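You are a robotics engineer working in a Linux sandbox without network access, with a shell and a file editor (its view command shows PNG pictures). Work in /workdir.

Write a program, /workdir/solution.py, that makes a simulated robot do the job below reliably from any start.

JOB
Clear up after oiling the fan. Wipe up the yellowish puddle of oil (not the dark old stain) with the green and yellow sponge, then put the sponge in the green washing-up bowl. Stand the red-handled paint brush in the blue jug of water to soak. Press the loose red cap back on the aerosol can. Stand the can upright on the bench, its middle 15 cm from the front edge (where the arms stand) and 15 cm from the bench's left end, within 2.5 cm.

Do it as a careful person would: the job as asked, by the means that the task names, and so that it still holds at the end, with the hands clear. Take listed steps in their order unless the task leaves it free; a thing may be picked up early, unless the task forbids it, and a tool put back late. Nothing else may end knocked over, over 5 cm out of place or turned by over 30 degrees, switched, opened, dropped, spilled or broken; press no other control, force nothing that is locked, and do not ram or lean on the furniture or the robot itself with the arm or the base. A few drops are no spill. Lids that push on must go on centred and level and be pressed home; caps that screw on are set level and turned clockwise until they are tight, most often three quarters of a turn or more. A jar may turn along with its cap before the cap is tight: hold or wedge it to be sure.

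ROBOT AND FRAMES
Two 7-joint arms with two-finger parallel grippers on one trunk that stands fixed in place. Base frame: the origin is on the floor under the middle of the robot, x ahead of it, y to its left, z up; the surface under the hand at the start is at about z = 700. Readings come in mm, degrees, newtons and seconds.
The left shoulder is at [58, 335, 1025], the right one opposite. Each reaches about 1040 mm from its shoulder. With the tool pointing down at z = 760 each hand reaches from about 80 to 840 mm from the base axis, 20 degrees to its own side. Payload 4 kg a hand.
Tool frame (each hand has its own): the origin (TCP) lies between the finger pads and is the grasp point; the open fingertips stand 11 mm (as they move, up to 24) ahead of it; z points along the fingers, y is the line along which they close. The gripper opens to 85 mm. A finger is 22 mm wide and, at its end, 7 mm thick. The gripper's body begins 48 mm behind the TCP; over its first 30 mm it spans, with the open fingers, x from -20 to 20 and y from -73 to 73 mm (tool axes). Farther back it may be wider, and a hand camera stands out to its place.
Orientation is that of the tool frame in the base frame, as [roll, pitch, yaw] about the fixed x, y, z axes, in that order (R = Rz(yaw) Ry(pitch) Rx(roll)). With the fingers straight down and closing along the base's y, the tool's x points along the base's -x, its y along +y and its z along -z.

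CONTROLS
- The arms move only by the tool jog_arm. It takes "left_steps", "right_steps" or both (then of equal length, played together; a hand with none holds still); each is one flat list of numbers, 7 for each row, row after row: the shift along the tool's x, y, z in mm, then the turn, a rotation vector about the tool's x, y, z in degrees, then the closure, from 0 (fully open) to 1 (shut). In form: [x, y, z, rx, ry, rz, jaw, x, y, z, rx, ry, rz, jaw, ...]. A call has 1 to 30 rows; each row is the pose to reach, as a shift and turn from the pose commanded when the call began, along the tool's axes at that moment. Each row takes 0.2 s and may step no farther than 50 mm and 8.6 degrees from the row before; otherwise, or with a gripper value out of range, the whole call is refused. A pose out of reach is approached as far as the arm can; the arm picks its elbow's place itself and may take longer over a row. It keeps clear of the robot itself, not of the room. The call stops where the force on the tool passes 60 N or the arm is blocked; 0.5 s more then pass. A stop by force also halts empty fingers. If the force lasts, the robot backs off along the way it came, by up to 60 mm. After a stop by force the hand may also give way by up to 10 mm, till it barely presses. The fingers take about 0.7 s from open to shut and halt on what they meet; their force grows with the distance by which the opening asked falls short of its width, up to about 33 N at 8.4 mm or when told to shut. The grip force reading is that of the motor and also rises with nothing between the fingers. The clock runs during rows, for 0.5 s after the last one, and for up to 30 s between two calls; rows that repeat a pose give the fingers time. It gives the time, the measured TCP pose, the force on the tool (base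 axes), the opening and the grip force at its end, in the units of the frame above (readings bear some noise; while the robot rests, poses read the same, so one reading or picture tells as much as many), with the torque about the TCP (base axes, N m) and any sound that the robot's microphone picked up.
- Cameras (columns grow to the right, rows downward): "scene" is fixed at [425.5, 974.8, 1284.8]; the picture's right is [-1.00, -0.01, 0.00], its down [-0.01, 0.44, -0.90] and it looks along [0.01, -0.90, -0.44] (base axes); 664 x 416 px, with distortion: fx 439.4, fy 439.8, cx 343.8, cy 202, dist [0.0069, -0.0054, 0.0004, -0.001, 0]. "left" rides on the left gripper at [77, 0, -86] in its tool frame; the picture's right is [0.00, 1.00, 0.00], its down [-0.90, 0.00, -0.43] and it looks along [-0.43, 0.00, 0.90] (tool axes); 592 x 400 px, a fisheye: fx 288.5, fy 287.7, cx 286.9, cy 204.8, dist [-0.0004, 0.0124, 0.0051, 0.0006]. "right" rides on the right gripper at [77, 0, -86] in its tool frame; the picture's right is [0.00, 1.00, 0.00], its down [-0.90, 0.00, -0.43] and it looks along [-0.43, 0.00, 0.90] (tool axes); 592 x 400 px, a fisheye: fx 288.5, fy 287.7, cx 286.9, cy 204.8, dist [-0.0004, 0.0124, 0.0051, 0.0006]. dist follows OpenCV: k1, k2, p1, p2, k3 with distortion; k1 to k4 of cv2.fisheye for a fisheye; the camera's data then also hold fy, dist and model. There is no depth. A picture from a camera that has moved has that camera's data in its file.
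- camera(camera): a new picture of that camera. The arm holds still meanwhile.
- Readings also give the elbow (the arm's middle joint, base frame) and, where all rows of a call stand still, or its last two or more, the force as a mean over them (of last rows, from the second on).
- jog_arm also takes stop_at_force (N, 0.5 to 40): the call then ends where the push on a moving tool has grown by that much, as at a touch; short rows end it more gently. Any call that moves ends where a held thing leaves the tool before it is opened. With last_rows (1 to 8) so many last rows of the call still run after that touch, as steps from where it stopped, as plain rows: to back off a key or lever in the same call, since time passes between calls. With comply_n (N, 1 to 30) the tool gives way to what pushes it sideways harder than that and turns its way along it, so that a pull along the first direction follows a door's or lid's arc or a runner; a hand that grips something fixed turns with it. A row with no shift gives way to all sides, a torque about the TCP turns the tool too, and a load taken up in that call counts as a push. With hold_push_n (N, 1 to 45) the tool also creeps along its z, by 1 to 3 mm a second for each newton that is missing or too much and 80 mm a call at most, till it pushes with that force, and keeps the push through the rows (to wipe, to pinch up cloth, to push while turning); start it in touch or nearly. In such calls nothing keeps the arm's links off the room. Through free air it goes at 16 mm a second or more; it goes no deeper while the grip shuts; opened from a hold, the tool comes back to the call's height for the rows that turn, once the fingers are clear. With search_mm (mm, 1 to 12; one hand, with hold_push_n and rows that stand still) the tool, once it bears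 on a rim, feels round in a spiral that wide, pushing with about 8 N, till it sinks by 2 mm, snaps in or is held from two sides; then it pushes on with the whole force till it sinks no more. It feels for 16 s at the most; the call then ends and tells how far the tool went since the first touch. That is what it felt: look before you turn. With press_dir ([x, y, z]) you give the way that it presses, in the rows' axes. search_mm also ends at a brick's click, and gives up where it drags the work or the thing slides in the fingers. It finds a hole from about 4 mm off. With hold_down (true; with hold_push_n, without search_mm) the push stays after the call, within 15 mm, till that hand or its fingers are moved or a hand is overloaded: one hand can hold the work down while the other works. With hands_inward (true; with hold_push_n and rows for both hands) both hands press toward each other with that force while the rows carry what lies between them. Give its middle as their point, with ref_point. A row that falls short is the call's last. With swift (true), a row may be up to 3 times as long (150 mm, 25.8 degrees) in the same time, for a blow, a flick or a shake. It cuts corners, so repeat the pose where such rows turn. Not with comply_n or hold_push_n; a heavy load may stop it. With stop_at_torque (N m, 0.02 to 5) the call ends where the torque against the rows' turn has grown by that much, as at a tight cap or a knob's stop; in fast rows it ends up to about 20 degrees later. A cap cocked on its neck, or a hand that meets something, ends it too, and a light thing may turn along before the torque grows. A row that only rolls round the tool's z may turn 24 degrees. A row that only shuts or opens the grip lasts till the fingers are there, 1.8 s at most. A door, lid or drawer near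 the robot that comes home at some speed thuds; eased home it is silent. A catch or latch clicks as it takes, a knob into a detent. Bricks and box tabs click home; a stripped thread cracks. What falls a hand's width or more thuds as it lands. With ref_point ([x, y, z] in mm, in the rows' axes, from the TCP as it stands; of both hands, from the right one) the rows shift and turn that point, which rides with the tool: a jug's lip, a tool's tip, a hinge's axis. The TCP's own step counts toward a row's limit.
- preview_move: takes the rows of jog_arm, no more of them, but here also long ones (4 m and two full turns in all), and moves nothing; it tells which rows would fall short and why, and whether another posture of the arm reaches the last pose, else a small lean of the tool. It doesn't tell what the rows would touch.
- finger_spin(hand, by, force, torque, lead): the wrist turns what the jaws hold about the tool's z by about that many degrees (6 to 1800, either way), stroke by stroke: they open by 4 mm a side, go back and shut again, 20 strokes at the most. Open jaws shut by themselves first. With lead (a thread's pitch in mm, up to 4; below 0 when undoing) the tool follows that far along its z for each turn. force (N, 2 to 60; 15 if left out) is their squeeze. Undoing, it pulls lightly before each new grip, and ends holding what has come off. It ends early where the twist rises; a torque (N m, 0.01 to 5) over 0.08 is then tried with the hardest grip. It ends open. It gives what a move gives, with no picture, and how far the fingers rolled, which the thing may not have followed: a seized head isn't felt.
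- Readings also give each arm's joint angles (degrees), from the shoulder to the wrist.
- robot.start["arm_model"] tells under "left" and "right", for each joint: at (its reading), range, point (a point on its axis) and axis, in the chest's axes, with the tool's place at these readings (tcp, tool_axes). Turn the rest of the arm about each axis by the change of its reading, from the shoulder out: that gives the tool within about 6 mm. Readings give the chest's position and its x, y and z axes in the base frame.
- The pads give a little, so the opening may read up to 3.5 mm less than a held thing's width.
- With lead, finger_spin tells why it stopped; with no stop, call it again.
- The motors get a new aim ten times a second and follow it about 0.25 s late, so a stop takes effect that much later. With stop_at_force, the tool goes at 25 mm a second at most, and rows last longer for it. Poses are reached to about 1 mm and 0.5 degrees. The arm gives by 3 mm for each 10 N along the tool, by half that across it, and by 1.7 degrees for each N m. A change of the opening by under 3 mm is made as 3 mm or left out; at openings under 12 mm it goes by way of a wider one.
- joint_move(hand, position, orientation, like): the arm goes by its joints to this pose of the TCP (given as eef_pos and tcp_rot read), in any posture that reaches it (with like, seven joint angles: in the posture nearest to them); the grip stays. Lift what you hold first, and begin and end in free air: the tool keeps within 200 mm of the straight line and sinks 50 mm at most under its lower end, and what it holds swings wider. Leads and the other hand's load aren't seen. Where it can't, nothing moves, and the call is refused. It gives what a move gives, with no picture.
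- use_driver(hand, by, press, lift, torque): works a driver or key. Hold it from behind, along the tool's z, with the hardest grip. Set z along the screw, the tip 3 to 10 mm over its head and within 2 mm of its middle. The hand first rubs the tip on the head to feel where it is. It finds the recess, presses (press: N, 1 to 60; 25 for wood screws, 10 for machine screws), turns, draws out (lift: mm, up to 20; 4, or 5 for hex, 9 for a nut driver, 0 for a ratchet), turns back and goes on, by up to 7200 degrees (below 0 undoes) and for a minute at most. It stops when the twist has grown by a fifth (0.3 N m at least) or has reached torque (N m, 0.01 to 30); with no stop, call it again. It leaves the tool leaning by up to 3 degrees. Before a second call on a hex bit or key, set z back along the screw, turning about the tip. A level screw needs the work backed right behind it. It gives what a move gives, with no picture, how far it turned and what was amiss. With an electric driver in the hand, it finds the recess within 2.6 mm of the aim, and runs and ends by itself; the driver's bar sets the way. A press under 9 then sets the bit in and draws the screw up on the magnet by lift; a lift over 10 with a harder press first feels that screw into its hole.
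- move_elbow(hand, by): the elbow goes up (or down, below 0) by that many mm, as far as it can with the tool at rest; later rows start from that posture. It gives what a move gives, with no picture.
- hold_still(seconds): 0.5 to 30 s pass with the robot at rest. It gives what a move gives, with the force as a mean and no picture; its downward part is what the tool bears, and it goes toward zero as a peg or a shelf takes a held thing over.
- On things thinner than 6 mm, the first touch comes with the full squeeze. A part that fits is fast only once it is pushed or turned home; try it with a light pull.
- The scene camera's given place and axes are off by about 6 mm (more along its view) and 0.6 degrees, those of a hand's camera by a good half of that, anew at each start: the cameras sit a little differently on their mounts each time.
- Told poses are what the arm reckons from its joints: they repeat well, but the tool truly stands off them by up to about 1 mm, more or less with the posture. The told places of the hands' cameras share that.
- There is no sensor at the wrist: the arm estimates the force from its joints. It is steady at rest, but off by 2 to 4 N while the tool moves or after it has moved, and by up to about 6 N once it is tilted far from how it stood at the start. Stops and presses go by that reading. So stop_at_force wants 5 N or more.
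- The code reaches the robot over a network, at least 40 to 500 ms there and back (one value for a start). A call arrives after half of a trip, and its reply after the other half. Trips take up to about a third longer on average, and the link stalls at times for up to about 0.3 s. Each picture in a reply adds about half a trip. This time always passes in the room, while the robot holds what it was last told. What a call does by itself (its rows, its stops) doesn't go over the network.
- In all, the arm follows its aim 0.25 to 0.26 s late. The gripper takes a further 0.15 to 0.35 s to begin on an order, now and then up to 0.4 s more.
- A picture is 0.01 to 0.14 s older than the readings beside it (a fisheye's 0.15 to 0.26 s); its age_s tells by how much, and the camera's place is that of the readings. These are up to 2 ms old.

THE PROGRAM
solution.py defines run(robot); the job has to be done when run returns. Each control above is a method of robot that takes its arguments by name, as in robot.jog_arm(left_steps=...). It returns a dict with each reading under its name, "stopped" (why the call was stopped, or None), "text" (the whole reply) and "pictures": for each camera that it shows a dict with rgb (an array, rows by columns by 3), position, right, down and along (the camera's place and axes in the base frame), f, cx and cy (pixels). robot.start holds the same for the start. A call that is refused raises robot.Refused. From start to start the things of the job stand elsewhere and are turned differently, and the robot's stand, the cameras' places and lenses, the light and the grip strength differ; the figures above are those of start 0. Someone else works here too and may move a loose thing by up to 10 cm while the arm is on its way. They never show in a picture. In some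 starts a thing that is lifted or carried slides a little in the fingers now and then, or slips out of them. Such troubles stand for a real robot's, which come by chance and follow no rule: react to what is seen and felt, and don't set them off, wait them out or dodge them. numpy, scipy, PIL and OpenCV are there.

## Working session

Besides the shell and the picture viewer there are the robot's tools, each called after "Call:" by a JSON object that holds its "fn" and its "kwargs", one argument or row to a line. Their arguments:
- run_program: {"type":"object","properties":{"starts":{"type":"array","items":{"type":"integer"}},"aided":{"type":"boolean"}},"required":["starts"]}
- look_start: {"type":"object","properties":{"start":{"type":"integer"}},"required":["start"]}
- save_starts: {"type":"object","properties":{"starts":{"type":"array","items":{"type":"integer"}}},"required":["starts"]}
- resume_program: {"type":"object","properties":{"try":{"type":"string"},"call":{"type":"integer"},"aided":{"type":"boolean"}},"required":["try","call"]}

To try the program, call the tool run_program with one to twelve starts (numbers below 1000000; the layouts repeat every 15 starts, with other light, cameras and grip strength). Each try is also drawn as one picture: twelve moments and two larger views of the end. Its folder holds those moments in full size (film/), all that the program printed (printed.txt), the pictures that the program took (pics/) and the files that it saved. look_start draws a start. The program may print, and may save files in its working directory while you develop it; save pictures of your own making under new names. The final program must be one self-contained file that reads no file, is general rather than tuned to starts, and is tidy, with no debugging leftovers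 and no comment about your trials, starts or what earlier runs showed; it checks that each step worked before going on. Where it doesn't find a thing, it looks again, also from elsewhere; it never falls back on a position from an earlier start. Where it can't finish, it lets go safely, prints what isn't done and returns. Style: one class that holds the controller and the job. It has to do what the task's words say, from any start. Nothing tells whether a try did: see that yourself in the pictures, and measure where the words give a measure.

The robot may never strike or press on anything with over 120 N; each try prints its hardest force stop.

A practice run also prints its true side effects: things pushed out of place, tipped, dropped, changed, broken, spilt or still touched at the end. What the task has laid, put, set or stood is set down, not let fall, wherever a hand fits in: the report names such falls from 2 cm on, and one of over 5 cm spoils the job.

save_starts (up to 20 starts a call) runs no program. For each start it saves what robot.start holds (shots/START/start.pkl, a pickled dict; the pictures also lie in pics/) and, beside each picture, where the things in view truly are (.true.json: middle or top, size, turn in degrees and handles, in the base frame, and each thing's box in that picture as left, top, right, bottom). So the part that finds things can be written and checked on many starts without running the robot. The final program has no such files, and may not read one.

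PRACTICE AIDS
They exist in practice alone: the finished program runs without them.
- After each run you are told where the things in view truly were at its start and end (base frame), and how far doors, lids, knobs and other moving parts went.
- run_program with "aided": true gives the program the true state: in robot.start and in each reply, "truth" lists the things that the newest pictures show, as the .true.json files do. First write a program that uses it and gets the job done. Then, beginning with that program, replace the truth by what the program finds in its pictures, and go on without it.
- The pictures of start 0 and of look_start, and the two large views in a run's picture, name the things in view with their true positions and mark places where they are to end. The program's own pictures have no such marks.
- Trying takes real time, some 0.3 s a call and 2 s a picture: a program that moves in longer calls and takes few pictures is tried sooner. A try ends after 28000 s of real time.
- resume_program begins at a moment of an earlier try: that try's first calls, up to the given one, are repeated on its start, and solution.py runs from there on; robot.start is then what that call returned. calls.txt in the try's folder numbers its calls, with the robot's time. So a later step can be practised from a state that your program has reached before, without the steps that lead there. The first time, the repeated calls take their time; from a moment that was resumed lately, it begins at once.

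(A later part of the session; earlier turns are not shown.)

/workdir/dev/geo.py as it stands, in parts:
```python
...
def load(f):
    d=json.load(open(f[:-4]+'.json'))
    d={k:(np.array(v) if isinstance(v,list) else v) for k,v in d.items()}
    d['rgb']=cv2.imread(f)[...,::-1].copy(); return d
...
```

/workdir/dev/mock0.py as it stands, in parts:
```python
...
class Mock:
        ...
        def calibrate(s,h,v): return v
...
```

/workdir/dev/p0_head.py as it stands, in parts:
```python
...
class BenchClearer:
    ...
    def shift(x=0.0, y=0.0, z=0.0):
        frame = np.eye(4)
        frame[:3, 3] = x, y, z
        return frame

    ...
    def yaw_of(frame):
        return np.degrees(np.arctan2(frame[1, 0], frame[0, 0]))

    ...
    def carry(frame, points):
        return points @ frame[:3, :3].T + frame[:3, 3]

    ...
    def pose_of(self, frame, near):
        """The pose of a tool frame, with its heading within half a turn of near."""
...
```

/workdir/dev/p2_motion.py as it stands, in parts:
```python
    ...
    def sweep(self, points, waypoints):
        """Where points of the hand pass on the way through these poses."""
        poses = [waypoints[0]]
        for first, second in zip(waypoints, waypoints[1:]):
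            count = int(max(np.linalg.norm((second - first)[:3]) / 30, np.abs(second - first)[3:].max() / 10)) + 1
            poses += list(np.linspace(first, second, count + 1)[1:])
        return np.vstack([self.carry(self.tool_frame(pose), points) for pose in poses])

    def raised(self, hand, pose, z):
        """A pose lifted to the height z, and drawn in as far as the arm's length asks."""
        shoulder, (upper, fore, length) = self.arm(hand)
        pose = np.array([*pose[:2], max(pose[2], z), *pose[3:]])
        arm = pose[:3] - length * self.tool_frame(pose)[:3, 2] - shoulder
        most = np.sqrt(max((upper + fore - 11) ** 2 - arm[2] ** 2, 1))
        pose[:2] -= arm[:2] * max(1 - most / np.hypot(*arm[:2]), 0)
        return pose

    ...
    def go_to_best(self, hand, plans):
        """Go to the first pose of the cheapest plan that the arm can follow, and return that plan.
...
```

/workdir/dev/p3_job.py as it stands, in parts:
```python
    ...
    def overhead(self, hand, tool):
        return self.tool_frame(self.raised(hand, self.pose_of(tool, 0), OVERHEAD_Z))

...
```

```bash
            if self.sweep(points, top)[:, 2].min() > BENCH_Z + CAPPED_HEIGHT + 5:
                routes.append([pose for pose, end in zip(top, (start, goal)) if np.abs(pose - end).max() > 2])
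        return next((route + [goal] for route in routes
                     if self.room(self.sweep(points, [start, *route, goal])) > need), None)

'''+p[j:]
p=p.replace('''    def take_turn(self, hand):
        self.park("left" if hand == "right" else "right")
''','''    def take_turn(self, hand):
        """Make way for a hand by parking the other one."""
        if hand != self.active:
            self.park(self.active)
            self.active = hand
''')
p=p.replace('''        heading, options = self.pose(hand)[3], []
''','''        heading, options = self.pose(hand)[3], []
''').replace('''        tried = []
        for _, poses in sorted''','''        if options:
            self.take_turn(hand)
        tried = []
        for _, poses in sorted''')
open('dev/p2_motion.py','w').write(p.rstrip('\n')+'\n')
EOF
cat > dev/p3_job.py <<'EOF'

    # --------------------------------------------------------- keeping track

    def survey(self):
        """Look over the bench with both hands, calibrate their cameras and note what is where."""
        views = []
        for hand in ("right", "left"):
            self.take_turn(hand)
            own = [self.look(hand)] + [self.hover_camera(hand, x, y, z, (15, 0, 30), (heading,))
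                                       for x, y, z, heading in TOURS[hand]]
            views += self.calibrate(hand, [view for view in own if view])
        for name in ("bowl", "jug", "cap", "brush", "sponge", "can"):
            frame = self.spot(name, views)
            if frame is not None:
                self.things[name] = frame
        self.corner = self.search("bench's corner", self.spot_corner, views)
        self.oil = self.search("puddle", self.spot_puddle, views)
        self.elbow_room = self.bare_top(views)

    def lookouts(self):
        """Views from one place after another, the first over the active hand."""
        places = [(self.active, *self.pose(self.active)[:2])]
        for hand in sorted(HANDS, key=lambda hand: hand != self.active):
            places += [(hand, x, SIDE[hand] * y) for x, y in ((400, 40), (680, 60), (680, 330), (380, 360))]
        for hand, x, y in places:
            view = self.hover_camera(hand, x, y, 1160)
            if view:
                yield view

    def search(self, what, spot, views=()):
        """Find something in these views, or else by looking from other places."""
        found, recent = spot(views) if views else None, []
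        lookouts = self.lookouts()
        while found is None:
            view = next(lookouts, None)
            if view is None:
                raise RuntimeError(f"the {what} is nowhere to be seen")
            recent = recent[-2:] + [view]
            found = spot(recent)
        return found

    def find(self, name):
        if name not in self.things:
            self.things[name] = self.search(name, lambda views: self.spot(name, views))
        return self.things[name]

    def relocate(self, name, view):
        """The frame of a known thing in a new view, or None if the view doesn't show it."""
        old = self.things[name]
        if name == "can":
            places, scores = self.can_scores([view])
            away = np.linalg.norm(places - old[:2, 3], axis=1)
            scores = scores * (away < 140) + 0.1 * (away < 10)
            self.last_score = scores.max()
            return self.frame(*places[scores.argmax()]) if scores.max() > 0.33 else None
        round_thing = name in ("cap", "capped can", "jug")
        new = self.frame(*self.fit(name, [view], self.frame, [*old[:2, 3], self.yaw_of(old)],
                                   [5, 5, 0 if round_thing else 4]))
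        self.last_score = self.likeness(view, name, new) or 0
        return new if (self.likeness(view, name, new) or 0) > 0.6 else self.spot(name, [view])

    def displaced(self, name, old, new):
        """How far a thing's outline has moved between two frames."""
        if name in ("sponge", "brush", "bowl"):
            period = 360 if name == "brush" else 180
            turned = abs((self.yaw_of(new) - self.yaw_of(old) + period / 2) % period - period / 2)
        else:
            turned = 0
        return np.linalg.norm(new[:2, 3] - old[:2, 3]) + turned

    def refresh(self, view):
        """Follow the things in a view that were moved. Tells whether there were any."""
        moved = False
        for name, old in list(self.things.items()):
            if name == "can":
                doubtful = self.in_sight(view, self.carry(old, self.outline(SHAPES[name][0]))).mean() > 0.8
            else:
                likeness = self.likeness(view, name, old)
                doubtful = old[2, 3] == BENCH_Z and likeness is not None and likeness < 0.45
            new = self.relocate(name, view) if doubtful else None
            if (new is not None and self.displaced(name, old, new) > 15
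                    and np.linalg.norm(new[:2, 3] - old[:2, 3]) < 160):
                self.things[name], moved = new, True
        return moved

    def inspect(self, hand, name, z, leans=(0, 15, 30, 45)):
        """Look at a thing from above until it is seen where it is thought to be."""
        for _ in range(5):
            old = self.find(name)
            view = self.hover_camera(hand, *old[:2, 3], z, leans)
            if view is None:
                raise RuntimeError(f"the {hand} hand can't get over the {name}")
            new = self.nozzle_from_above(view, old) if name == "can" else None
            exact = new is not None or name != "can"
            if new is None:
                new = self.relocate(name, view)
            self.refresh(view)
            if new is None:
                del self.things[name]
                continue
            self.things[name] = new
            if exact and self.displaced(name, old, new) < 15:
                return new
        raise RuntimeError(f"the {name} can't be made out")

    # -------------------------------------------------------------- handling

    def holds(self, hand, name):
        return bool(self.load[hand]) and self.load[hand][0] == name

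    def nearest_hand(self, name):
        place = self.find(name)[:2, 3]
        return min(HANDS, key=lambda hand: np.linalg.norm(place - self.arm(hand)[0][:2]))

    def overhead(self, hand, tool):
        return self.tool_frame(self.raised(hand, self.pose_of(tool, 0), OVERHEAD_Z))

    def grips(self, hand, name, style):
        """Plans to take a thing: high over it, just short of it, and at the grip."""
        opening, width, _, height = GRIPS[name]
        turns, places, skews, pitches, rolls = style[name]
        plans, points = [], self.hand_points(hand, opening)
        tips = np.vstack([self.gripper_blocks(span)[[0, 3], :4].reshape(-1, 3) for span in (width, opening)])
        frame = self.find(name)
        floor = BENCH_Z + BOWL_FLOOR * self.in_bowl(frame)
        for turn, along, skew, pitch, roll in itertools.product(turns, places, skews, pitches, rolls):
            tool = (frame @ self.shift(along) @ self.turn("z", turn + skew) @ self.turn("x", roll)
                    @ self.turn("y", -pitch) @ self.turn("x", 180) @ self.shift(z=10 - self.tip_ahead(width)))
            tool[2, 3] += floor + height - self.carry(tool, tips)[:, 2].min()
            if np.isfinite(self.strain(hand, tool)):
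                path = [tool @ self.shift(z=-back) for back in (85, 56, 28, 0)]
                room = self.room(np.vstack([self.carry(pose, points) for pose in path]), skip=(name,))
                if room > 3:
                    cost = (abs(along - places[0]) / 10 + abs(skew) / 4 + abs(pitch - pitches[0]) / 8
                            + abs(roll) / 2 + max(25 - room, 0) / 2)
                    plans.append((cost, [self.overhead(hand, path[0]), path[0], tool]))
        return plans

    def in_bowl(self, frame):
        if "bowl" not in self.things:
            return False
        return bool((np.abs((np.linalg.inv(self.things["bowl"]) @ frame)[:2, 3]) < [130, 110]).all())

    def pick(self, hand, name, style):
        """Take a thing and lift it. Tells whether this hand can get at it in this style."""
        opening, _, asked, _ = GRIPS[name]
        for _ in range(5):
            self.opening[hand] = opening
            old, poses = self.find(name), self.go_to_best(hand, self.grips(hand, name, style))
            if not poses:
                return False
            if self.refresh(self.look(hand)):
                continue
            self.move(hand, poses[1])
            new = self.relocate(name, self.look(hand))
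            if new is None:
                del self.things[name]
                continue
            self.things[name] = new
            if self.displaced(name, old, new) > 15:
                continue
            if name == "sponge" and new[0] @ old[0] < 0 or "cap" in name:
                new = self.frame(*new[:2, 3], self.yaw_of(new) + 180 if name == "sponge" else self.yaw_of(old))
            near, grip = (self.pose_of(new @ np.linalg.inv(old) @ self.tool_frame(pose), pose[3])
                          for pose in poses[1:])
            self.move(hand, 0.6 * near + 0.4 * grip)
            self.move(hand, grip, 25, stop_at_force=10)
            if np.linalg.norm((self.pose(hand) - grip)[:3]) < 5:
                self.set_fingers(hand, asked)
                if self.gripping(hand):
                    self.load[hand] = name, np.linalg.inv(self.tool(hand)) @ new
                    del self.things[name]
                    self.lift(hand, grip, near)
                    return True
                self.set_fingers(hand, opening)
            self.move(hand, near)
        raise RuntimeError(f"the {name} can't be gripped")

    def lift(self, hand, grip, near):
        """Lift what was gripped. The can is lifted by its cap, which shows whether that holds."""
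        if not self.holds(hand, "capped can"):
            self.move(hand, grip + [0, 0, 10, 0, 0, 0], 40)
            self.move(hand, near + [0, 0, 10, 0, 0, 0])
            return
        before, frame = self.look(hand), self.tool(hand) @ self.load[hand][1]
        self.move(hand, grip + [0, 0, CAN_LIFT, 0, 0, 0], 20)
        after = self.look(hand)
        wall = np.array([[*(frame[:2, 3] + 33 * self.way(grip[3] + angle)), BENCH_Z + z]
                         for angle in range(-35, 36, 3) for z in range(95, 122)])
        columns, rows = np.round(self.project(before, wall)).astype(int).T
        self.last_score = np.abs(after.grey - before.grey)[rows, columns].mean()
        if np.abs(after.grey - before.grey)[rows, columns].mean() > 0.09:
            self.move(hand, grip, 10, stop_at_force=6)
            self.let_go(hand)
            self.cap_is_home = False
            raise RuntimeError("the cap came off the can")

    def let_go(self, hand):
        name, hold = self.load[hand]
        frame = self.tool(hand) @ hold
        upright = name != "brush" or frame[2, 2] > 0.9
        self.things[name] = self.frame(*frame[:2, 3], self.yaw_of(frame)) if upright else frame
        self.load[hand] = None
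        self.set_fingers(hand, GRIPS[name][0])

    def bring(self, hand, places, skip=()):
        """Carry the load to the start of the best way for it, and return the hand's poses on that way.

        places gives the ways, each as a cost and a list of frames for the load.
        """
        for _ in range(5):
            name, hold = self.load[hand]
            points, plans = self.hand_points(hand, self.opening[hand] + 25), []
            for cost, frames in places():
                tools = [frame @ np.linalg.inv(hold) for frame in frames]
                if all(np.isfinite(self.strain(hand, tool)) for tool in tools):
                    room = self.room(self.sweep(points, [self.pose_of(tool, self.yaw_of(tools[0]))
                                                         for tool in tools]), skip)
                    if room > 4:
                        plans.append((cost + max(30 - room, 0) / 2, tools))
            poses = self.go_to_best(hand, plans)
            if not poses:
                raise RuntimeError(f"the {hand} hand finds no way to set the {name} there")
            if not self.refresh(self.look(hand)) and self.load[hand][1] is hold:
                break
        return poses

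    def set_down(self, hand, above, down):
        """Lower the load till it bears, let go and draw the hand back."""
        if above[2] > down[2] + 35:
            self.move(hand, down + (above - down) * 30 / (above[2] - down[2]), 90)
        if self.move(hand, down, 12, stop_at_force=7) and self.pose(hand)[2] > down[2] + 15:
            raise RuntimeError(f"something is in the way of the {self.load[hand][0]}")
        self.let_go(hand)
        pose = self.pose(hand)
        self.move(hand, self.pose_of(self.tool(hand) @ self.shift(z=-65), pose[3]), 70)

    def put_aside(self, hand, taker):
        """Set the load down on a clean, free place that is handy for the taker."""
        name = self.load[hand][0]
        outline = np.vstack([self.outline(part) for part in SHAPES[name]])
        spine = np.linspace([outline[:, 0].min() + 20, 0, 0], [outline[:, 0].max() - 20, 0, 0], 9)

        def places():
            for x, y, yaw in itertools.product(range(70, 211, 35), range(-700, -60, 40), range(0, 360, 30)):
                frame = self.corner @ self.frame(x, y, yaw, 0)
                cells = ((self.carry(frame, spine)[:, :2] - WORK_AREA[::2]) / 2).astype(int)
                if self.elbow_room[tuple(np.maximum(cells, 0).T)].min() > outline[:, 1].max() + 12:
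                    room = self.room(self.carry(frame, outline))
                    cost = np.linalg.norm(frame[:2, 3] - [400, SIDE[taker] * 100]) / 40 + max(90 - room, 0) / 8
                    yield cost, [self.shift(z=z) @ frame for z in (CAN_LIFT if name == "capped can" else 45, -2)]

        self.set_down(hand, *self.bring(hand, places))

    def drag_nearer(self, hand, name):
        """Draw a flat thing closer with the fingertips. Tells whether this hand can."""
        frame, plans, points = self.find(name), [], self.hand_points(hand, 0)
        outline = self.carry(frame, np.vstack([self.outline(part) for part in SHAPES[name]]))
        bearing = np.degrees(np.arctan2(*(frame[:2, 3] - self.arm(hand)[0][:2])[::-1]))
        for lean, aside, slant in itertools.product(range(20, 61, 10), range(-40, 41, 20), range(-60, 61, 20)):
            tool = (self.frame(*frame[:2, 3], bearing + aside, BENCH_Z + 0.55 * np.ptp(outline[:, 2]))
                    @ self.turn("y", -lean) @ self.turn("x", 180) @ self.shift(z=-self.tip_ahead(0)))
            pulls = [self.shift(*(-length * self.way(bearing + slant))) for length in (0, 30, 60, 90, 120)]
            room = min(self.room(np.vstack([self.carry(pull @ tool, points) for pull in pulls]), (name,)),
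                       self.room(np.vstack([self.carry(pull, outline) for pull in pulls[1:]]), (name,)))
            if room > 3:
                near = self.shift(z=45) @ tool
                plans.append((lean / 10 + (abs(aside) + abs(slant)) / 20 + max(25 - room, 0) / 2,
                              [self.overhead(hand, near), near, tool, pulls[-1] @ tool]))
        self.opening[hand] = 0
        poses = self.go_to_best(hand, plans)
        if poses and not self.refresh(self.look(hand)):
            _, near, down, end = poses
            self.move(hand, near)
            self.move(hand, down, 12, stop_at_force=7)
            end[2] = self.pose(hand)[2]
            self.move(hand, end, 25, stop_at_force=18)
            self.things[name] = self.shift(*(self.pose(hand) - down)[:2]) @ frame
            self.move(hand, self.pose(hand) + [0, 0, 45, 0, 0, 0])
            self.opening[hand] = FULL_OPENING
            self.inspect(hand, name, 1080, (15, 0, 30, 45))
        return bool(poses)

    def fetch(self, hand, name):
        """Get a thing into a hand in a fine grip; if need be, it is first moved to a handier place."""
        for _ in range(5):
            for holder in HANDS:
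                if self.load[holder] and not (holder == hand and self.holds(hand, name)):
                    self.put_aside(holder, hand)
            if self.holds(hand, name) or self.pick(hand, name, FINE):
                return
            helpers = sorted(HANDS, key=lambda helper: min(
                [cost + self.strain(helper, frames[-1]) for cost, frames in self.grips(helper, name, ROUGH)],
                default=1000 + (helper != self.nearest_hand(name))))
            helper = next((helper for helper in helpers if self.pick(helper, name, ROUGH)), None)
            if helper:
                self.put_aside(helper, hand)
            elif "cap" in name or not any(self.drag_nearer(helper, name) for helper in helpers):
                break
        raise RuntimeError(f"the {name} is out of reach")

    # --------------------------------------------------------------- the job

    def strokes(self, oil):
        """Ways for the sponge over these points: above, down, and the corners of its sweep."""
        for yaw in ANY_TURN:
            frame = self.frame(*oil.mean(0), yaw)
            local = (oil - frame[:2, 3]) @ frame[:2, :2]
            frame = frame @ self.shift(*(local.min(0) + local.max(0)) / 2)
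            along, across = np.clip(np.ptp(local, axis=0) / 2 - [27, 8], [5, 14], 60)
            yield 0, [frame @ self.shift(*offset) for offset in (
                (0, 0, 150), (0, 0, 0), (along, across, 0), (along, -across, 0),
                (-along, -across, 0), (-along, across, 0))]

    def wipe_oil(self):
        hand = self.nearest_hand("bowl")
        self.fetch(hand, "sponge")
        for turn in range(6):
            view = self.hover_camera(hand, *self.oil.mean(0), 1050, (0,))
            if view is None:
                raise RuntimeError("the puddle is out of reach")
            self.refresh(view)
            oil = self.oil_left(view)
            if turn and not len(oil):
                return
            self.oil = np.vstack([self.oil, oil])
            oil = oil if turn else self.oil
            _, down, first, second, third, _ = self.bring(hand, lambda: self.strokes(oil))
            tips = self.carry(self.tool_frame(down), self.gripper_blocks(self.opening[hand]).reshape(-1, 3))
            down[2] += BENCH_Z + max(6 - turn, 3) - tips[:, 2].min()
            self.move(hand, down + [0, 0, 30, 0, 0, 0])
            self.move(hand, down, 15, stop_at_force=15)
            down = self.pose(hand)
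            phases = np.linspace(0, 2 * np.pi, 31)[1:]
            self.jog(hand, [down] * 8)
            self.jog(hand, down + np.outer(np.sin(phases), second - third) / 2
                     + np.outer(np.sin(3 * phases), first - second) / 2)
            self.move(hand, down + [0, 0, 30, 0, 0, 0], 60)
        raise RuntimeError("oil is left on the bench")

    def stow_sponge(self):
        hand = self.nearest_hand("bowl")

        def places():
            bowl = self.things["bowl"]
            for x, y, yaw, tilt in itertools.product(range(-70, 71, 35), range(-50, 51, 25), ANY_TURN[::2],
                                                     (0, -10, 10)):
                frame = bowl @ self.frame(x, y, yaw, BOWL_FLOOR + 0.8 * abs(tilt)) @ self.turn("y", tilt)
                yield np.hypot(x, y) / 60 + abs(tilt) / 2, [self.shift(z=175) @ frame, frame]

        self.fetch(hand, "sponge")
        self.set_down(hand, *self.bring(hand, places))
        self.move(hand, self.raised(hand, self.pose(hand), OVERHEAD_Z))
        frame = self.relocate("sponge", self.look(hand))
        if frame is None or not self.in_bowl(frame):
            del self.things["sponge"]
            if not self.in_bowl(self.find("sponge")):
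                raise RuntimeError("the sponge isn't in the bowl")

    def soak_brush(self):
        hand = self.nearest_hand("jug")

        def places():
            jug = self.things["jug"]
            for yaw in ANY_TURN:
                foot = self.frame(*jug[:2, 3], yaw) @ self.shift(8)
                brush = foot @ self.turn("y", 72) @ self.shift(-110, 0, -8)
                facing_spout = abs((yaw - self.yaw_of(jug) + 180) % 360 - 180) < 40
                yield 4 * facing_spout, [self.shift(z=z) @ brush for z in (JUG_HEIGHT + 40, 6)]

        self.fetch(hand, "brush")
        self.inspect(hand, "jug", 1100)
        above, down = self.bring(hand, places, skip=("jug",))
        self.move(hand, above - [0, 0, 25, 0, 0, 0])
        if self.move(hand, down + [0, 0, 30, 0, 0, 0], 25, stop_at_force=7):
            raise RuntimeError("the brush doesn't go into the jug")
        self.set_down(hand, self.pose(hand), down)
        view, stood = self.look(hand), self.things["brush"]

        def leaning(x, y, pitch, roll):
            return (stood @ self.shift(110, y, x) @ self.turn("y", pitch) @ self.turn("z", roll)
                    @ self.shift(-110))

        frame = leaning(*self.fit("brush", [view], leaning, [0, 0, 0, 0], [6, 6, 4, 4]))
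        self.last_score = self.likeness(view, "brush", frame), self.likeness(view, "jug", self.things["jug"])
        self.things["brush"] = frame
        self.move(hand, self.raised(hand, self.pose(hand), 1000))

    def place_cap(self, hand):
        """Set the cap on the can, centred and level."""
        self.fetch(hand, "cap")
        self.inspect(hand, "can", BENCH_Z + CAN_HEIGHT + 165, (0,))
        seat = CAPPED_HEIGHT - CAP_HEIGHT

        def places():
            for yaw in ANY_TURN:
                yield 0, [self.frame(*self.things["can"][:2, 3], yaw, BENCH_Z + z)
                          for z in (CAN_HEIGHT + 25, seat - 9)]

        above, down = self.bring(hand, places, skip=("can",))
        self.move(hand, down + [0, 0, 22, 0, 0, 0], 20, stop_at_force=7)
        touched = self.move(hand, down, 8, stop_at_force=6)
        if not touched or self.pose(hand)[2] > down[2] + 19:
            self.move(hand, above)
            raise RuntimeError("the cap doesn't find its seat")
        self.load[hand] = None
        self.things["capped can"] = self.things.pop("can")
        self.set_fingers(hand, FULL_OPENING)
        self.move(hand, above + [0, 0, 15, 0, 0, 0])

    def press_cap(self, hand):
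        """Press the middle of the cap with the shut fingers till it snaps."""
        can = self.inspect(hand, "capped can", BENCH_Z + CAPPED_HEIGHT + 150, (0,))
        self.set_fingers(hand, 0)
        top = np.array([*can[:2, 3], BENCH_Z + CAPPED_HEIGHT + self.tip_ahead(0), self.pose(hand)[3], 0, 0])
        self.move(hand, top + [0, 0, 18, 0, 0, 0])
        if not self.move(hand, top - [0, 0, 8, 0, 0, 0], 10, stop_at_force=6):
            raise RuntimeError("the fingers missed the cap")
        for force in (20, 32, 40):
            self.move(hand, top - [0, 0, 45, 0, 0, 0], 16, stop_at_force=force)
            if "snap" in self.state.get("heard", ""):
                break
        self.move(hand, top + [0, 0, 30, 0, 0, 0])
        self.set_fingers(hand, FULL_OPENING)

    def cap_can(self):
        name = "capped can" if "capped can" in self.things else "can"
        over = self.shift(z=CAN_HEIGHT + 80) @ self.find(name) @ self.turn("x", 180)
        hand = "left" if self.strain("left", over) < 2 else self.nearest_hand(name)
        if name == "can":
            self.place_cap(hand)
        self.press_cap(hand)
        self.fetch(hand, "capped can")

    def stand_can(self):
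        goal = (self.corner @ self.shift(EDGE_DISTANCE, -EDGE_DISTANCE))[:2, 3]

        def places():
            for yaw in ANY_TURN:
                yield 0, [self.frame(*goal, yaw, BENCH_Z + z) for z in (CAN_LIFT, -6)]

        self.fetch("left", "capped can")
        self.set_down("left", *self.bring("left", places))
        can = self.inspect("left", "capped can", BENCH_Z + CAPPED_HEIGHT + 150, (0,))
        if np.linalg.norm(can[:2, 3] - goal) > 12:
            raise RuntimeError("the can stands off its place")

    def withdraw(self):
        """After a setback: take the active hand up, and set down what it still holds."""
        hand = self.active
        if not self.load[hand]:
            self.opening[hand] = max(self.opening[hand], 60)
        if not self.holds(hand, "capped can"):
            self.move(hand, self.raised(hand, self.pose(hand), OVERHEAD_Z + 40), 80)
        if self.load[hand]:
            self.put_aside(hand, hand)

    def attempt(self, step, tries=1):
        """Tells whether a step worked within so many tries."""
        for _ in range(tries):
            try:
                step()
                return True
            except (RuntimeError, self.robot.Refused) as trouble:
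                print("Setback:", trouble)
                if step != self.withdraw:
                    self.attempt(self.withdraw, 2)
        return False

    def run(self):
        steps = [("wiping up the oil", self.wipe_oil),
                 ("putting the sponge in the bowl", self.stow_sponge),
                 ("standing the brush in the jug", self.soak_brush),
                 ("pressing the cap on the can", self.cap_can),
                 ("standing the can in its place", self.stand_can)]
        surveyed = self.attempt(self.survey)
        undone = [label for label, step in steps if not (surveyed and self.attempt(step, 4))]
        self.attempt(lambda: self.park(self.active))
        print("Not done: " + "; ".join(undone) if undone else "The job is done.")
EOF
cat > dev/tail.py <<'EOF'


def _f(v):
    if isinstance(v, np.ndarray) and v.shape == (4, 4):
        return f"({v[0,3]:.0f},{v[1,3]:.0f},{v[2,3]:.0f} {BenchClearer.yaw_of(v):.0f}d)"
    if isinstance(v, np.ndarray):
        return str(v.round(1).tolist()) if v.size < 8 else f"[{len(v)} pts {v.mean(0).round().tolist() if len(v) else ''}]"
    if isinstance(v, SimpleNamespace): return f"v{getattr(v, 'n', '')}"
    if v is FINE: return 'FINE'
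    if v is ROUGH: return 'ROUGH'
    if callable(v): return 'fn'
    if isinstance(v, (list, tuple)): return '[' + ','.join(_f(x) for x in v[:3]) + ']'
    if isinstance(v, (float, np.floating)): return f"{v:.2f}"
    return str(v)


class Traced(BenchClearer):
    last_score = None

    def jog(self, hand, poses, **options):
        try:
            return super().jog(hand, poses, **options)
        finally:
            s = self.state
            extra = {k: v for k, v in s.items() if not k.startswith(('left_', 'right_', 'chest')) and 'joints allow' not in k and k not in ('text', 'pictures', 'truth', 'clock', 'arm_model') and v is not None}
            if 'as much as was asked' in extra.get('stopped', ''): extra['stopped'] = 'TOUCH'
            print(f"#{self.robot.n} {s['clock']:.0f}s/{time.time() - T0:.0f} {hand[0]} {self.pose(hand).round(1).tolist()} F{s[hand + '_ft_force']} o{s[hand + '_opening']} g{s[hand + '_grasp_force']}".replace(', ', ' '), list(options.values()) or '', extra or '')

    def look(self, hand):
        load = self.load[hand]
        view = super().look(hand)
        view.n = self.robot.n
        print(f"#{self.robot.n} look {hand}", ('SLID ' + _f((self.load[hand][1] @ np.linalg.inv(load[1]))[:3, 3]) + _f(Rotation.from_matrix((self.load[hand][1] @ np.linalg.inv(load[1]))[:3, :3]).as_rotvec(degrees=True))) if load is not self.load[hand] else '')
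        with open('views.pkl', 'ab') as f:
            pickle.dump((self.robot.n, hand, view.picture, view.tool, view.opening, self.mount[hand], self.white[hand], dict(self.things), load), f)
        return view


def _trace(name, enter):
    inner = getattr(BenchClearer, name, None)
    if inner is None: return
    def call(self, *a, **k):
        head = f"{name}({','.join(_f(x) for x in a)})"
        if enter: print('>', head)
        self.last_score = None
        r = inner(self, *a, **k)
        if (r is not None and r is not False) or not enter and name != 'refresh' or self.last_score is not None and name != 'refresh':
            print('  =', head, _f(r), '' if self.last_score is None else 'q' + _f(self.last_score))
        return r
    setattr(Traced, name, call)


for _n in 'wipe_oil stow_sponge soak_brush cap_can stand_can place_cap press_cap pick put_aside drag_nearer withdraw search lift'.split(): _trace(_n, True)
for _n in 'spot relocate refresh nozzle_from_above spot_corner spot_puddle oil_left'.split(): _trace(_n, False)


class Counting:
    def __init__(self, robot):
        self._r, self.n = robot, 0

    def __getattr__(self, k):
        v = getattr(self._r, k)
        if k in ('start', 'Refused'):
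            return v
        def call(**a):
            self.n += 1
            r = v(**a)
            if k == 'preview_move' and 'fall short' in r['text']: print('   preview:', r['text'][:170])
            return r
        return call


import time, pickle
T0 = time.time()


def run(robot):
    Traced(Counting(robot)).run()
EOF
cat > dev/build.sh <<'EOF'
#!/bin/bash
cd /workdir; cat dev/p0_head.py dev/p1_vision.py dev/p2_motion.py dev/p3_job.py ${1:-dev/tail.py} > solution.py; python3 -c "import ast;ast.parse(open('/workdir/solution.py').read())"; wc -l solution.py
EOF
chmod +x dev/build.sh; dev/build.sh
sed -i "s#+open('/workdir/dev/p2_motion.py').read())#+open('/workdir/dev/p2_motion.py').read()+open('/workdir/dev/p3_job.py').read())#" dev/ld.py
cat > dev/mock0.py <<'EOF'
import sys,pickle,json,copy,os; sys.path.insert(0,'/workdir')
import numpy as np
from scipy.spatial.transform import Rotation
import solution as S
NAMES={'sponge':'sponge','bowl':'washing up bowl','brush':'paint brush','jug':'measuring jug','can':'penetrating oil can','cap':'lid'}
class Refused(Exception): pass
class Mock:
    Refused=Refused
    def __init__(s,n):
        s.start=pickle.load(open(f'/workdir/shots/{n}/start.pkl','rb')); s.s={k:v for k,v in s.start.items() if k not in('pictures','arm_model')}
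        s.T={t['name']:t for k in ('left','right','scene') for t in json.load(open(f'/workdir/shots/{n}/pics/000_{k}.true.json'))['things']}
        s.top=np.array(s.T['clear left end of the bench']['top']); s.T['lid']={'centre':s.top+[65,-150,0]}
        c=np.array(s.T['sponge']['corners']); d=c[2]-c[1]; d2=c[1]-c[0]; d=d if np.hypot(*d[:2])>np.hypot(*d2[:2]) else d2; s.T['sponge']['yaw']=np.degrees(np.arctan2(d[1],d[0]))
    def F(s,h):
        F=np.eye(4); F[:3,:3]=Rotation.from_euler('xyz',s.s[h+'_tcp_rot'],degrees=True).as_matrix(); F[:3,3]=s.s[h+'_eef_pos']; return F
    def jog_arm(s,**a):
        s.s=dict(s.s); s.s['stopped']=None
        for h in('left','right'):
            if h+'_steps' in a:
                r=np.array(a[h+'_steps']).reshape(-1,7); assert 1<=len(r)<=30
                assert np.linalg.norm(np.diff(np.vstack([[0,0,0],r[:,:3]]),axis=0),axis=1).max()<=50
                R=Rotation.from_rotvec(np.vstack([[0,0,0],r[:,3:6]]),degrees=True); assert np.degrees((R[:-1].inv()*R[1:]).magnitude()).max()<=8.6
                F=s.F(h); D=np.eye(4); D[:3,:3]=R[-1].as_matrix(); D[:3,3]=r[-1,:3]; F=F@D
                s.s[h+'_eef_pos']=F[:3,3].tolist(); s.s[h+'_tcp_rot']=Rotation.from_matrix(F[:3,:3]).as_euler('xyz',degrees=True).tolist()
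                q=list(s.s[h+'_joint angles']); F0=s.F(h)@np.linalg.inv(D)
                for row,Rr in zip(r,R[1:]):
                    D[:3,:3]=Rr.as_matrix(); q[6]=-S.SIDE[h]*B.pose_of(F0@D,-S.SIDE[h]*q[6])[3]
                s.s[h+'_joint angles']=q; s.s[h+'_opening']=round(max(85*(1-r[-1,6]),10)); s.s['clock']+=0.2*len(r)+.7; s.s[h+'_grasp_force']=5
                if a.get('stop_at_force')==6: s.s['stopped']='as much as was asked'
                if a.get('stop_at_force')==20: s.s['heard']='snap'
        return s.s
    def preview_move(s,**a): return {'text':'ok'}
    def hold_still(s,**a): return s.s
    def camera(s,camera): return {'pictures':s.start['pictures']}
if __name__=='__main__':
    os.chdir('/tmp')
    m=Mock(int(sys.argv[1]))
    class T(S.Traced):
        def calibrate(s,h,v): return v
        n_oil=0
        def spot(s,n,v): t=m.T[NAMES[n]]; return s.frame(*t['centre'][:2],t.get('yaw',0))
        def spot_puddle(s,v): return m.top[:2]+[-127,-111]+np.array([31*s.way(a) for a in range(0,360,10)])
        def spot_corner(s,v): return s.frame(*(m.top[:2]+[-255,270]))
        def bare_top(s,v):
            V=[s.make_view(h,m.start['pictures'][h],F0[h],85) for h in S.HANDS]; return S.BenchClearer.bare_top(s,V)
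        def fit(s,n,v,f,st,steps): return np.array(st,float)
        def likeness(s,*a): return 1
        def relocate(s,n,v): return s.things[n]
        def oil_left(s,v): return np.zeros((0,2))
        def nozzle_from_above(s,v,f): return f
        def project(s,v,p): return np.clip(S.BenchClearer.project(v,p),0,399)
    B=T(S.Counting(m)); F0={h:m.F(h) for h in S.HANDS}; B.run()
    os.remove('views.pkl')
EOF
time python3 dev/mock0.py 0 | cut -c1-110 | grep -v look | awk '{print $1,$2,$3,$4,$5,$6,$7,$8,$9}' | tail -n 100
```

```text
1281 solution.py
#44 59s/3 r [357.9 150.0 733.4 0.0 10.0 0.0]
#45 60s/3 r [346.7 150.0 797.4 0.0 10.0 0.0]
> pick(left,sponge,FINE)       
#47 62s/3 r [346.7 150.0 910.0 0.0 10.0 0.0]
#48 67s/3 r [400.0 -430.0 1100.0 0.0 0.0 0.0]
#50 70s/3 l [346.5 150.0 910.0 0.0 8.0 0.0]
#52 72s/3 l [346.5 150.0 819.3 0.0 8.0 0.0]
#54 73s/3 l [351.3 150.0 785.6 0.0 8.0 0.0]
#55 76s/3 l [358.4 150.0 735.1 0.0 8.0 0.0]
#56 78s/3 l [358.4 150.0 735.1 0.0 8.0 0.0]
> lift(left,[358.4, 150.0, 735.1, 0.0, 8.0, 0.0],[346.5, 150.0, 819.3,
#57 79s/3 l [358.4 150.0 745.1 0.0 8.0 0.0]
#58 80s/3 l [346.5 150.0 829.3 0.0 8.0 0.0]
= pick(left,sponge,FINE) True      
#60 82s/3 l [271.0 69.0 964.0 0.0 0.0 0.0]
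#63 87s/3 l [348.4 70.6 940.0 -105.0 -2.1 -7.7]
#64 88s/3 l [348.4 70.6 885.1 -105.0 -2.1 -7.7]
#66 90s/3 l [348.4 70.6 759.8 -105.0 -2.1 -7.7]
#67 93s/3 l [348.4 70.6 729.8 -105.0 -2.1 -7.7]
#68 95s/3 l [348.4 70.6 729.8 -105.0 -2.1 -7.7]
#69 102s/3 l [348.4 70.6 729.8 -105.0 -2.1 -7.7]
#70 103s/3 l [348.4 70.6 759.8 -105.0 -2.1 -7.7]
#72 105s/3 l [386.5 135.7 964.0 -120.0 0.0 -0.0]
> stow_sponge()       
#75 108s/7 l [666.9 277.3 917.1 -125.0 -4.6 -6.6]
#77 111s/7 l [666.9 277.3 772.1 -125.0 -4.6 -6.6]
#78 114s/7 l [666.9 277.3 742.1 -125.0 -4.6 -6.6]
#79 116s/7 l [666.9 277.3 742.1 -125.0 -4.6 -6.6]
#80 117s/7 l [672.1 284.8 806.5 -125.0 -4.6 -6.6]
#81 119s/7 l [672.1 284.8 910.0 -125.0 -4.6 -6.6]
> soak_brush()       
> pick(right,brush,FINE)       
#84 122s/7 l [400.0 430.0 1100.0 -120.0 0.0 -0.0]
#86 128s/7 r [536.6 -269.8 910.0 -104.0 3.6 14.6]
#88 129s/7 r [536.6 -269.8 810.6 -104.0 3.6 14.6]
#90 130s/7 r [538.8 -261.2 777.8 -104.0 3.6 14.6]
#91 133s/7 r [541.9 -248.4 728.5 -104.0 3.6 14.6]
#92 135s/7 r [541.9 -248.4 728.5 -104.0 3.6 14.6]
> lift(right,[541.9, -248.4, 728.5, -104.0, 3.6, 14.6],[536.6, -269.8, 810.6,
#93 136s/7 r [541.9 -248.4 738.5 -104.0 3.6 14.6]
#94 137s/7 r [536.6 -269.8 820.6 -104.0 3.6 14.6]
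= pick(right,brush,FINE) True      
#96 139s/7 r [536.6 -269.8 910.0 -104.0 3.6 14.6]
#97 142s/7 r [313.0 -113.0 1014.0 -90.0 -0.0 0.0]
#100 143s/7 r [313.0 -113.0 1030.0 -90.0 -0.0 0.0]
#101 147s/7 r [328.4 -216.7 1070.9 -60.0 28.5 -49.4]
#103 148s/7 r [328.4 -216.7 1045.9 -60.0 28.5 -49.4]
#104 154s/7 r [328.4 -216.7 921.9 -60.0 28.5 -49.4]
#105 157s/7 r [328.4 -216.7 891.9 -60.0 28.5 -49.4]
#106 158s/7 r [328.4 -216.7 891.9 -60.0 28.5 -49.4]
#107 160s/7 r [301.1 -169.5 927.3 -60.0 28.5 -49.4]
#109 161s/7 r [301.1 -169.5 1000.0 -60.0 28.5 -49.4]
= soak_brush() None q[1,1]     
> cap_can()       
> place_cap(left)       
> pick(left,cap,FINE)       
#111 164s/7 r [400.0 -430.0 1100.0 -60.0 0.0 -0.0]
#113 168s/7 l [540.0 30.0 910.0 -105.0 0.0 -0.0]
#115 170s/7 l [540.0 30.0 816.7 -105.0 0.0 -0.0]
#117 171s/7 l [540.0 30.0 782.7 -105.0 0.0 -0.0]
#118 174s/7 l [540.0 30.0 731.7 -105.0 0.0 -0.0]
#119 175s/7 l [540.0 30.0 731.7 -105.0 0.0 -0.0]
> lift(left,[540.0, 30.0, 731.7, -105.0, -0.0, 0.0],[540.0, 30.0, 816.7,
#120 176s/7 l [540.0 30.0 741.7 -105.0 0.0 -0.0]
#121 178s/7 l [540.0 30.0 826.7 -105.0 0.0 -0.0]
= pick(left,cap,FINE) True      
#123 180s/7 l [540.0 30.0 940.0 -105.0 0.0 -0.0]
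#124 181s/7 l [441.0 42.0 941.0 -90.0 0.0 -0.0]
#127 182s/7 l [441.0 -35.0 918.7 -90.0 0.0 -0.0]
#129 185s/7 l [441.0 -35.0 874.7 -90.0 0.0 -0.0]
#130 189s/7 l [441.0 -35.0 852.7 -90.0 0.0 -0.0]
#131 190s/7 l [441.0 -35.0 852.7 -90.0 0.0 -0.0]
#132 192s/7 l [441.0 -35.0 933.7 -90.0 0.0 -0.0]
> press_cap(left)       
#134 193s/7 l [441.0 42.0 940.0 -90.0 0.0 -0.0]
#136 194s/7 l [441.0 42.0 940.0 -90.0 0.0 -0.0]
#137 196s/7 l [441.0 -35.0 918.9 -90.0 0.0 -0.0]
#138 199s/7 l [441.0 -35.0 892.9 -90.0 0.0 -0.0]
#139 202s/7 l [441.0 -35.0 855.9 -90.0 0.0 -0.0]
#140 204s/7 l [441.0 -35.0 930.9 -90.0 0.0 -0.0]
#141 205s/7 l [441.0 -35.0 930.9 -90.0 0.0 -0.0]
> pick(left,capped can,FINE)      
#143 206s/8 l [441.0 -35.0 942.7 -94.0 0.0 -0.0]
#145 207s/8 l [441.0 -35.0 942.7 -94.0 0.0 -0.0]
#147 208s/8 l [441.0 -35.0 908.7 -94.0 0.0 -0.0]
#148 211s/8 l [441.0 -35.0 857.7 -94.0 0.0 -0.0]
#149 213s/8 l [441.0 -35.0 857.7 -94.0 0.0 -0.0]
> lift(left,[441.0, -35.0, 857.7, -94.0, -0.0, 0.0],[441.0, -35.0, 942.7,
#151 214s/8 l [441.0 -35.0 869.7 -94.0 0.0 -0.0]
= lift(left,[441.0, -35.0, 857.7, -94.0, -0.0, 0.0],[441.0, -35.0, 942.7,
= pick(left,capped can,FINE) True q0.00    
= cap_can() None q0.00     
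> stand_can()       
#154 218s/8 l [370.0 300.0 869.7 -90.0 0.0 -0.0]
#156 220s/8 l [370.0 300.0 851.7 -90.0 0.0 -0.0]
#157 221s/8 l [370.0 300.0 851.7 -90.0 0.0 -0.0]
#158 223s/8 l [370.0 300.0 916.7 -90.0 0.0 -0.0]
#160 224s/8 l [370.0 377.0 940.0 -90.0 0.0 -0.0]
#163 226s/8 l [400.0 430.0 1100.0 -90.0 0.0 -0.0]
The job is done.     
real	0m8.996s
user	0m8.337s
sys	0m0.343s
```

```bash
cd /workdir
for s in $(seq 0 14); do echo "== $s"; python3 dev/mock0.py $s 2>&1 | grep -E "Setback|^> (lift|drag|put_aside)|done|Error|Traceback" | sed -E 's/\],\[.*//; s/> //; s/lift\(//; s/\.[0-9]//g' | tr '\n' '|' | cut -c1-400; echo; done
```

```text
== 0
right,[724, -188, 735, 25, 9, 4|put_aside(right,left)|left,[358, 150, 735, 0, 8, 0|right,[541, -248, 728, -104, 3, 14|left,[540, 30, 731, -105, -0, 0|left,[441, -35, 857, -94, -0, 0|The job is done.|

== 1
right,[746, -283, 735, 60, 4, 8|put_aside(right,left)|left,[408, 87, 735, 60, 7, 13|right,[705, -197, 726, 40, 0, -0|left,[590, -70, 731, -15, -0, -0|left,[489, -152, 857, -28, -0, -0|The job is done.|

== 2
left,[569, -254, 736, -16, 21, -6|right,[751, -161, 727, -7, 7, -1|left,[540, -20, 731, -90, -0, 0|left,[410, -80, 857, -94, -0, 0|The job is done.|

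== 3
right,[852, -8, 735, 34, 37, 25|put_aside(right,left)|left,[358, 150, 735, -0, 8, -0|right,[756, -152, 728, -23, 13, -5|left,[540, 30, 731, -15, -0, -0|left,[430, -38, 857, 0, 0, -0|The job is done.|

== 4
left,[636, -89, 735, -50, 9, -11|right,[583, -186, 727, 185, 8, 0|left,[590, 30, 731, 0, 0, -0|left,[405, -55, 857, -4, -0, -0|The job is done.|

== 5
left,[619, -198, 735, -27, 13, -7|Setback: the left hand finds no way to set the sponge there|put_aside(left,left)|left,[406, 90, 735, 0, 15, 0|right,[581, -286, 728, 185, 14, 1|left,[590, -70, 731, -30, -0, -0|left,[450, -170, 857, -30, -0, -0|The job is done.|

== 6
right,[825, -241, 736, -51, 21, -27|put_aside(right,left)|left,[361, 137, 735, 120, -7, 13|right,[742, -172, 727, 15, 7, 2|left,[540, -20, 731, -90, -0, 0|left,[301, -94, 857, -97, -0, 0|The job is done.|

== 7
right,[770, 40, 735, 83, 5, 44|put_aside(right,left)|left,[290, 146, 735, 90, 0, 15|right,[723, -92, 727, -10, 7, -1|left,[540, 30, 731, 0, 0, -0|left,[433, 162, 857, -7, -0, -0|The job is done.|

== 8
right,[890, 44, 743, -5, 45, 13|put_aside(right,left)|left,[408, 150, 735, 0, 8, 0|right,[571, -214, 728, -92, 0, 15|left,[590, 30, 731, 0, 0, -0|left,[353, -46, 857, -4, -0, -0|The job is done.|

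== 9
right,[915, -174, 740, 5, 33, 11|put_aside(right,left)|left,[358, 100, 735, -0, 8, -0|right,[488, -263, 728, -99, 2, 14|left,[540, -20, 731, -45, -0, -0|left,[287, -99, 857, -28, -0, -0|The job is done.|

== 10
right,[782, -279, 735, -21, 9, -3|put_aside(right,left)|left,[358, 100, 735, -30, 6, -4|right,[641, -244, 728, -58, -7, 12|left,[540, -20, 731, -15, -0, -0|left,[435, -107, 857, -6, -0, -0|The job is done.|

== 11
left,[550, 106, 736, -142, 19, 15|put_aside(left,left)|Setback: the left hand finds no way to set the sponge there|put_aside(left,left)|left,[361, 142, 735, -120, -7, -13|right,[603, -171, 728, 178, 15, -0|left,[540, -20, 731, -90, -0, 0|left,[283, -116, 857, -84, -0, -0|The job is done.|

== 12
right,[671, -282, 735, -90, -0, -10|put_aside(right,left)|left,[360, 136, 735, 90, 0, 15|right,[600, -172, 728, 180, 15, 0|left,[540, -20, 731, -15, -0, -0|left,[349, -111, 857, -29, -0, -0|The job is done.|

== 13
right,[755, -159, 735, -21, 9, -3|put_aside(right,left)|left,[358, 90, 735, -30, 6, -4|right,[595, -319, 728, -92, 0, 15|left,[540, -70, 731, -30, -0, -0|left,[351, -169, 857, -36, -0, -0|The job is done.|

== 14
right,[816, -140, 736, 70, 11, 32|put_aside(right,left)|left,[410, 136, 735, 90, 0, 15|right,[651, -210, 728, 167, 14, -3|left,[590, -20, 731, 0, 0, -0|left,[458, -91, 857, 4, 0, -0|The job is done.|
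```

```bash
cd /workdir && for s in 5 11; do python3 dev/mock0.py $s 2>&1 | grep -v look | grep -B8 -A6 Setback | cut -c1-90; echo; done; python3 - <<'EOF'
import json
for s in (8,):
    T={t['name']:t for k in ('left','right','scene') for t in json.load(open(f'/workdir/shots/{s}/pics/000_{k}.true.json'))['things']}
    print(T['sponge'])
EOF
```

```text
#40 47s/1 l [406.6 -33.3 885.9 -15.0 14.5 -3.9] F[0.0 0.0 0.0] o44 g5  
#42 48s/1 l [406.6 -33.3 760.6 -15.0 14.5 -3.9] F[0.0 0.0 0.0] o44 g5  
#43 51s/1 l [406.6 -33.3 730.6 -15.0 14.5 -3.9] F[0.0 0.0 0.0] o44 g5 [15] 
#44 53s/1 l [406.6 -33.3 730.6 -15.0 14.5 -3.9] F[0.0 0.0 0.0] o44 g5  
#45 60s/1 l [406.6 -33.3 730.6 -15.0 14.5 -3.9] F[0.0 0.0 0.0] o44 g5  
#46 61s/1 l [406.6 -33.3 760.6 -15.0 14.5 -3.9] F[0.0 0.0 0.0] o44 g5  
#48 64s/1 l [321.0 -31.0 964.0 0.0 -0.0 -0.0] F[0.0 0.0 0.0] o44 g5  
> stow_sponge()
Setback: the left hand finds no way to set the sponge there
> withdraw()
#50 65s/1 l [321.0 -31.0 964.0 0.0 -0.0 -0.0] F[0.0 0.0 0.0] o44 g5  
> put_aside(left,left)
#52 67s/2 l [418.9 90.0 940.0 0.0 15.0 0.0] F[0.0 0.0 0.0] o44 g5  
#53 69s/2 l [418.9 90.0 780.9 0.0 15.0 0.0] F[0.0 0.0 0.0] o44 g5  
#55 70s/2 l [418.9 90.0 763.9 0.0 15.0 0.0] F[0.0 0.0 0.0] o44 g5  

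#31 38s/4 l [533.0 93.7 782.7 -142.2 19.8 15.3] F[0.0 0.0 0.0] o82 g5  
#32 41s/4 l [550.0 106.9 736.4 -142.2 19.8 15.3] F[0.0 0.0 0.0] o82 g5 [10] 
#33 42s/4 l [550.0 106.9 736.4 -142.2 19.8 15.3] F[0.0 0.0 0.0] o44 g5  
> lift(left,[550.0, 106.9, 736.4, -142.2, 19.8, 15.3],[521.7, 84.9, 813.5, -142.2, 19.8, 1
#34 44s/4 l [550.0 106.9 746.4 -142.2 19.8 15.3] F[0.0 0.0 0.0] o44 g5  
#35 45s/4 l [521.7 84.9 823.5 -142.2 19.8 15.3] F[0.0 0.0 0.0] o44 g5  
  = pick(left,sponge,ROUGH) True 
> put_aside(left,left)
Setback: the left hand finds no way to set the sponge there
> withdraw()
#36 47s/7 l [521.7 84.9 950.0 -142.2 19.8 15.3] F[0.0 0.0 0.0] o44 g5  
> put_aside(left,left)
#38 50s/7 l [357.5 135.7 940.0 -120.0 12.5 21.7] F[0.0 0.0 0.0] o44 g5  
#39 51s/7 l [357.5 135.7 781.4 -120.0 12.5 21.7] F[0.0 0.0 0.0] o44 g5  
#41 52s/7 l [357.5 135.7 764.4 -120.0 12.5 21.7] F[0.0 0.0 0.0] o44 g5  

{'name': 'sponge', 'centre': [899.0, 47.0, 716.0], 'corners': [[949.0, 66.0, 703.0], [862.0, 86.0, 703.0], [849.0, 28.0, 717.0], [936.0, 7.0, 729.0]], 'top_z': 732.0, 'box': [507, 280, 558, 313]}
```

```bash
cd /workdir && python3 - <<'EOF'
p=open('dev/p2_motion.py').read()
p=p.replace('''        return next((route + [goal] for route in routes
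                     if self.room(self.sweep(points, [start, *route, goal])) > need), None)
''','''        best, most = None, 3
        for route in routes:
            room = self.room(self.sweep(points, [start, *route, goal]))
            if room > need:
                return route + [goal]
            if room > most + 1:
                best, most = route + [goal], room
        return best
''')
open('dev/p2_motion.py','w').write(p)
p=open('dev/p3_job.py').read()
p=p.replace('''                path = [tool @ self.shift(z=-back) for back in (85, 56, 28, 0)]
                room = self.room(np.vstack([self.carry(pose, points) for pose in path]), skip=(name,))
''','''                near = tool @ self.shift(z=-85)
                path = [self.overhead(hand, near), near, tool]
                room = self.room(self.sweep_frames(points, path), skip=(name,))
''').replace("plans.append((cost, [self.overhead(hand, path[0]), path[0], tool]))","plans.append((cost, path))")
p=p.replace('''                    room = self.room(self.sweep(points, [self.pose_of(tool, self.yaw_of(tools[0]))
                                                         for tool in tools]), skip)
''','''                    room = self.room(self.sweep_frames(points, tools), skip)
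''')
open('dev/p3_job.py','w').write(p)
p=open('dev/p2_motion.py').read()
p=p.replace('''    def raised(self''','''    def sweep_frames(self, points, tools):
        heading = self.pose_of(tools[0], 0)[3]
        return self.sweep(points, [self.pose_of(tool, heading) for tool in tools])

    def raised(self''')
open('dev/p2_motion.py','w').write(p)
EOF
dev/build.sh; cp dev/mock0.py /tmp/mk.py; python3 - <<'EOF'
p=open('/tmp/mk.py').read()
p=p.replace("        def calibrate(s,h,v): return v\n","        def calibrate(s,h,v): return v\n        def go_to_best(s,h,pl):\n            r=super().go_to_best(h,pl); print('plans',len(pl),sorted(round(float(c),1) for c,_ in pl)[:3],r is not None); return r\n")
open('/tmp/mk.py','w').write(p)
EOF
python3 /tmp/mk.py 5 | grep -A14 stow_sponge | cut -c1-100 | head -50
```

```text
1291 solution.py
> stow_sponge()
plans 0 [] False
Setback: the left hand finds no way to set the sponge there
> withdraw()
#50 65s/1 l [321.0 -31.0 964.0 0.0 -0.0 -0.0] F[0.0 0.0 0.0] o44 g5  
> put_aside(left,left)
#52 67s/2 l [418.9 90.0 940.0 0.0 15.0 0.0] F[0.0 0.0 0.0] o44 g5  
#53 69s/2 l [418.9 90.0 780.9 0.0 15.0 0.0] F[0.0 0.0 0.0] o44 g5  
plans 201 [0.4, 0.4, 0.4] True
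#54 look left 
#55 70s/2 l [418.9 90.0 763.9 0.0 15.0 0.0] F[0.0 0.0 0.0] o44 g5  
#56 73s/2 l [418.9 90.0 733.9 0.0 15.0 0.0] F[0.0 0.0 0.0] o44 g5 [7] 
#57 74s/2 l [418.9 90.0 733.9 0.0 15.0 0.0] F[0.0 0.0 0.0] o82 g5  
#58 76s/2 l [402.1 90.0 796.7 0.0 15.0 0.0] F[0.0 0.0 0.0] o82 g5  
> stow_sponge()
> pick(left,sponge,FINE)
#60 78s/2 l [384.9 90.0 910.0 0.0 15.0 0.0] F[0.0 0.0 0.0] o82 g5  
plans 12 [0.0, 0.0, 0.9] True
#61 look left 
#62 79s/2 l [384.9 90.0 818.0 0.0 15.0 0.0] F[0.0 0.0 0.0] o82 g5  
#63 look left 
#64 80s/2 l [393.7 90.0 785.2 0.0 15.0 0.0] F[0.0 0.0 0.0] o82 g5  
#65 83s/2 l [406.9 90.0 735.9 0.0 15.0 0.0] F[0.0 0.0 0.0] o82 g5 [10] 
#66 85s/2 l [406.9 90.0 735.9 0.0 15.0 0.0] F[0.0 0.0 0.0] o44 g5  
> lift(left,[406.9, 90.0, 735.9, 0.0, 15.0, 0.0],[384.9, 90.0, 818.0, 0.0, 15.0, 0.0])
#67 86s/2 l [406.9 90.0 745.9 0.0 15.0 0.0] F[0.0 0.0 0.0] o44 g5  
#68 88s/2 l [384.9 90.0 828.0 0.0 15.0 0.0] F[0.0 0.0 0.0] o44 g5  
  = pick(left,sponge,FINE) True 
#70 89s/2 l [384.9 90.0 940.0 0.0 15.0 0.0] F[0.0 0.0 0.0] o44 g5  
```

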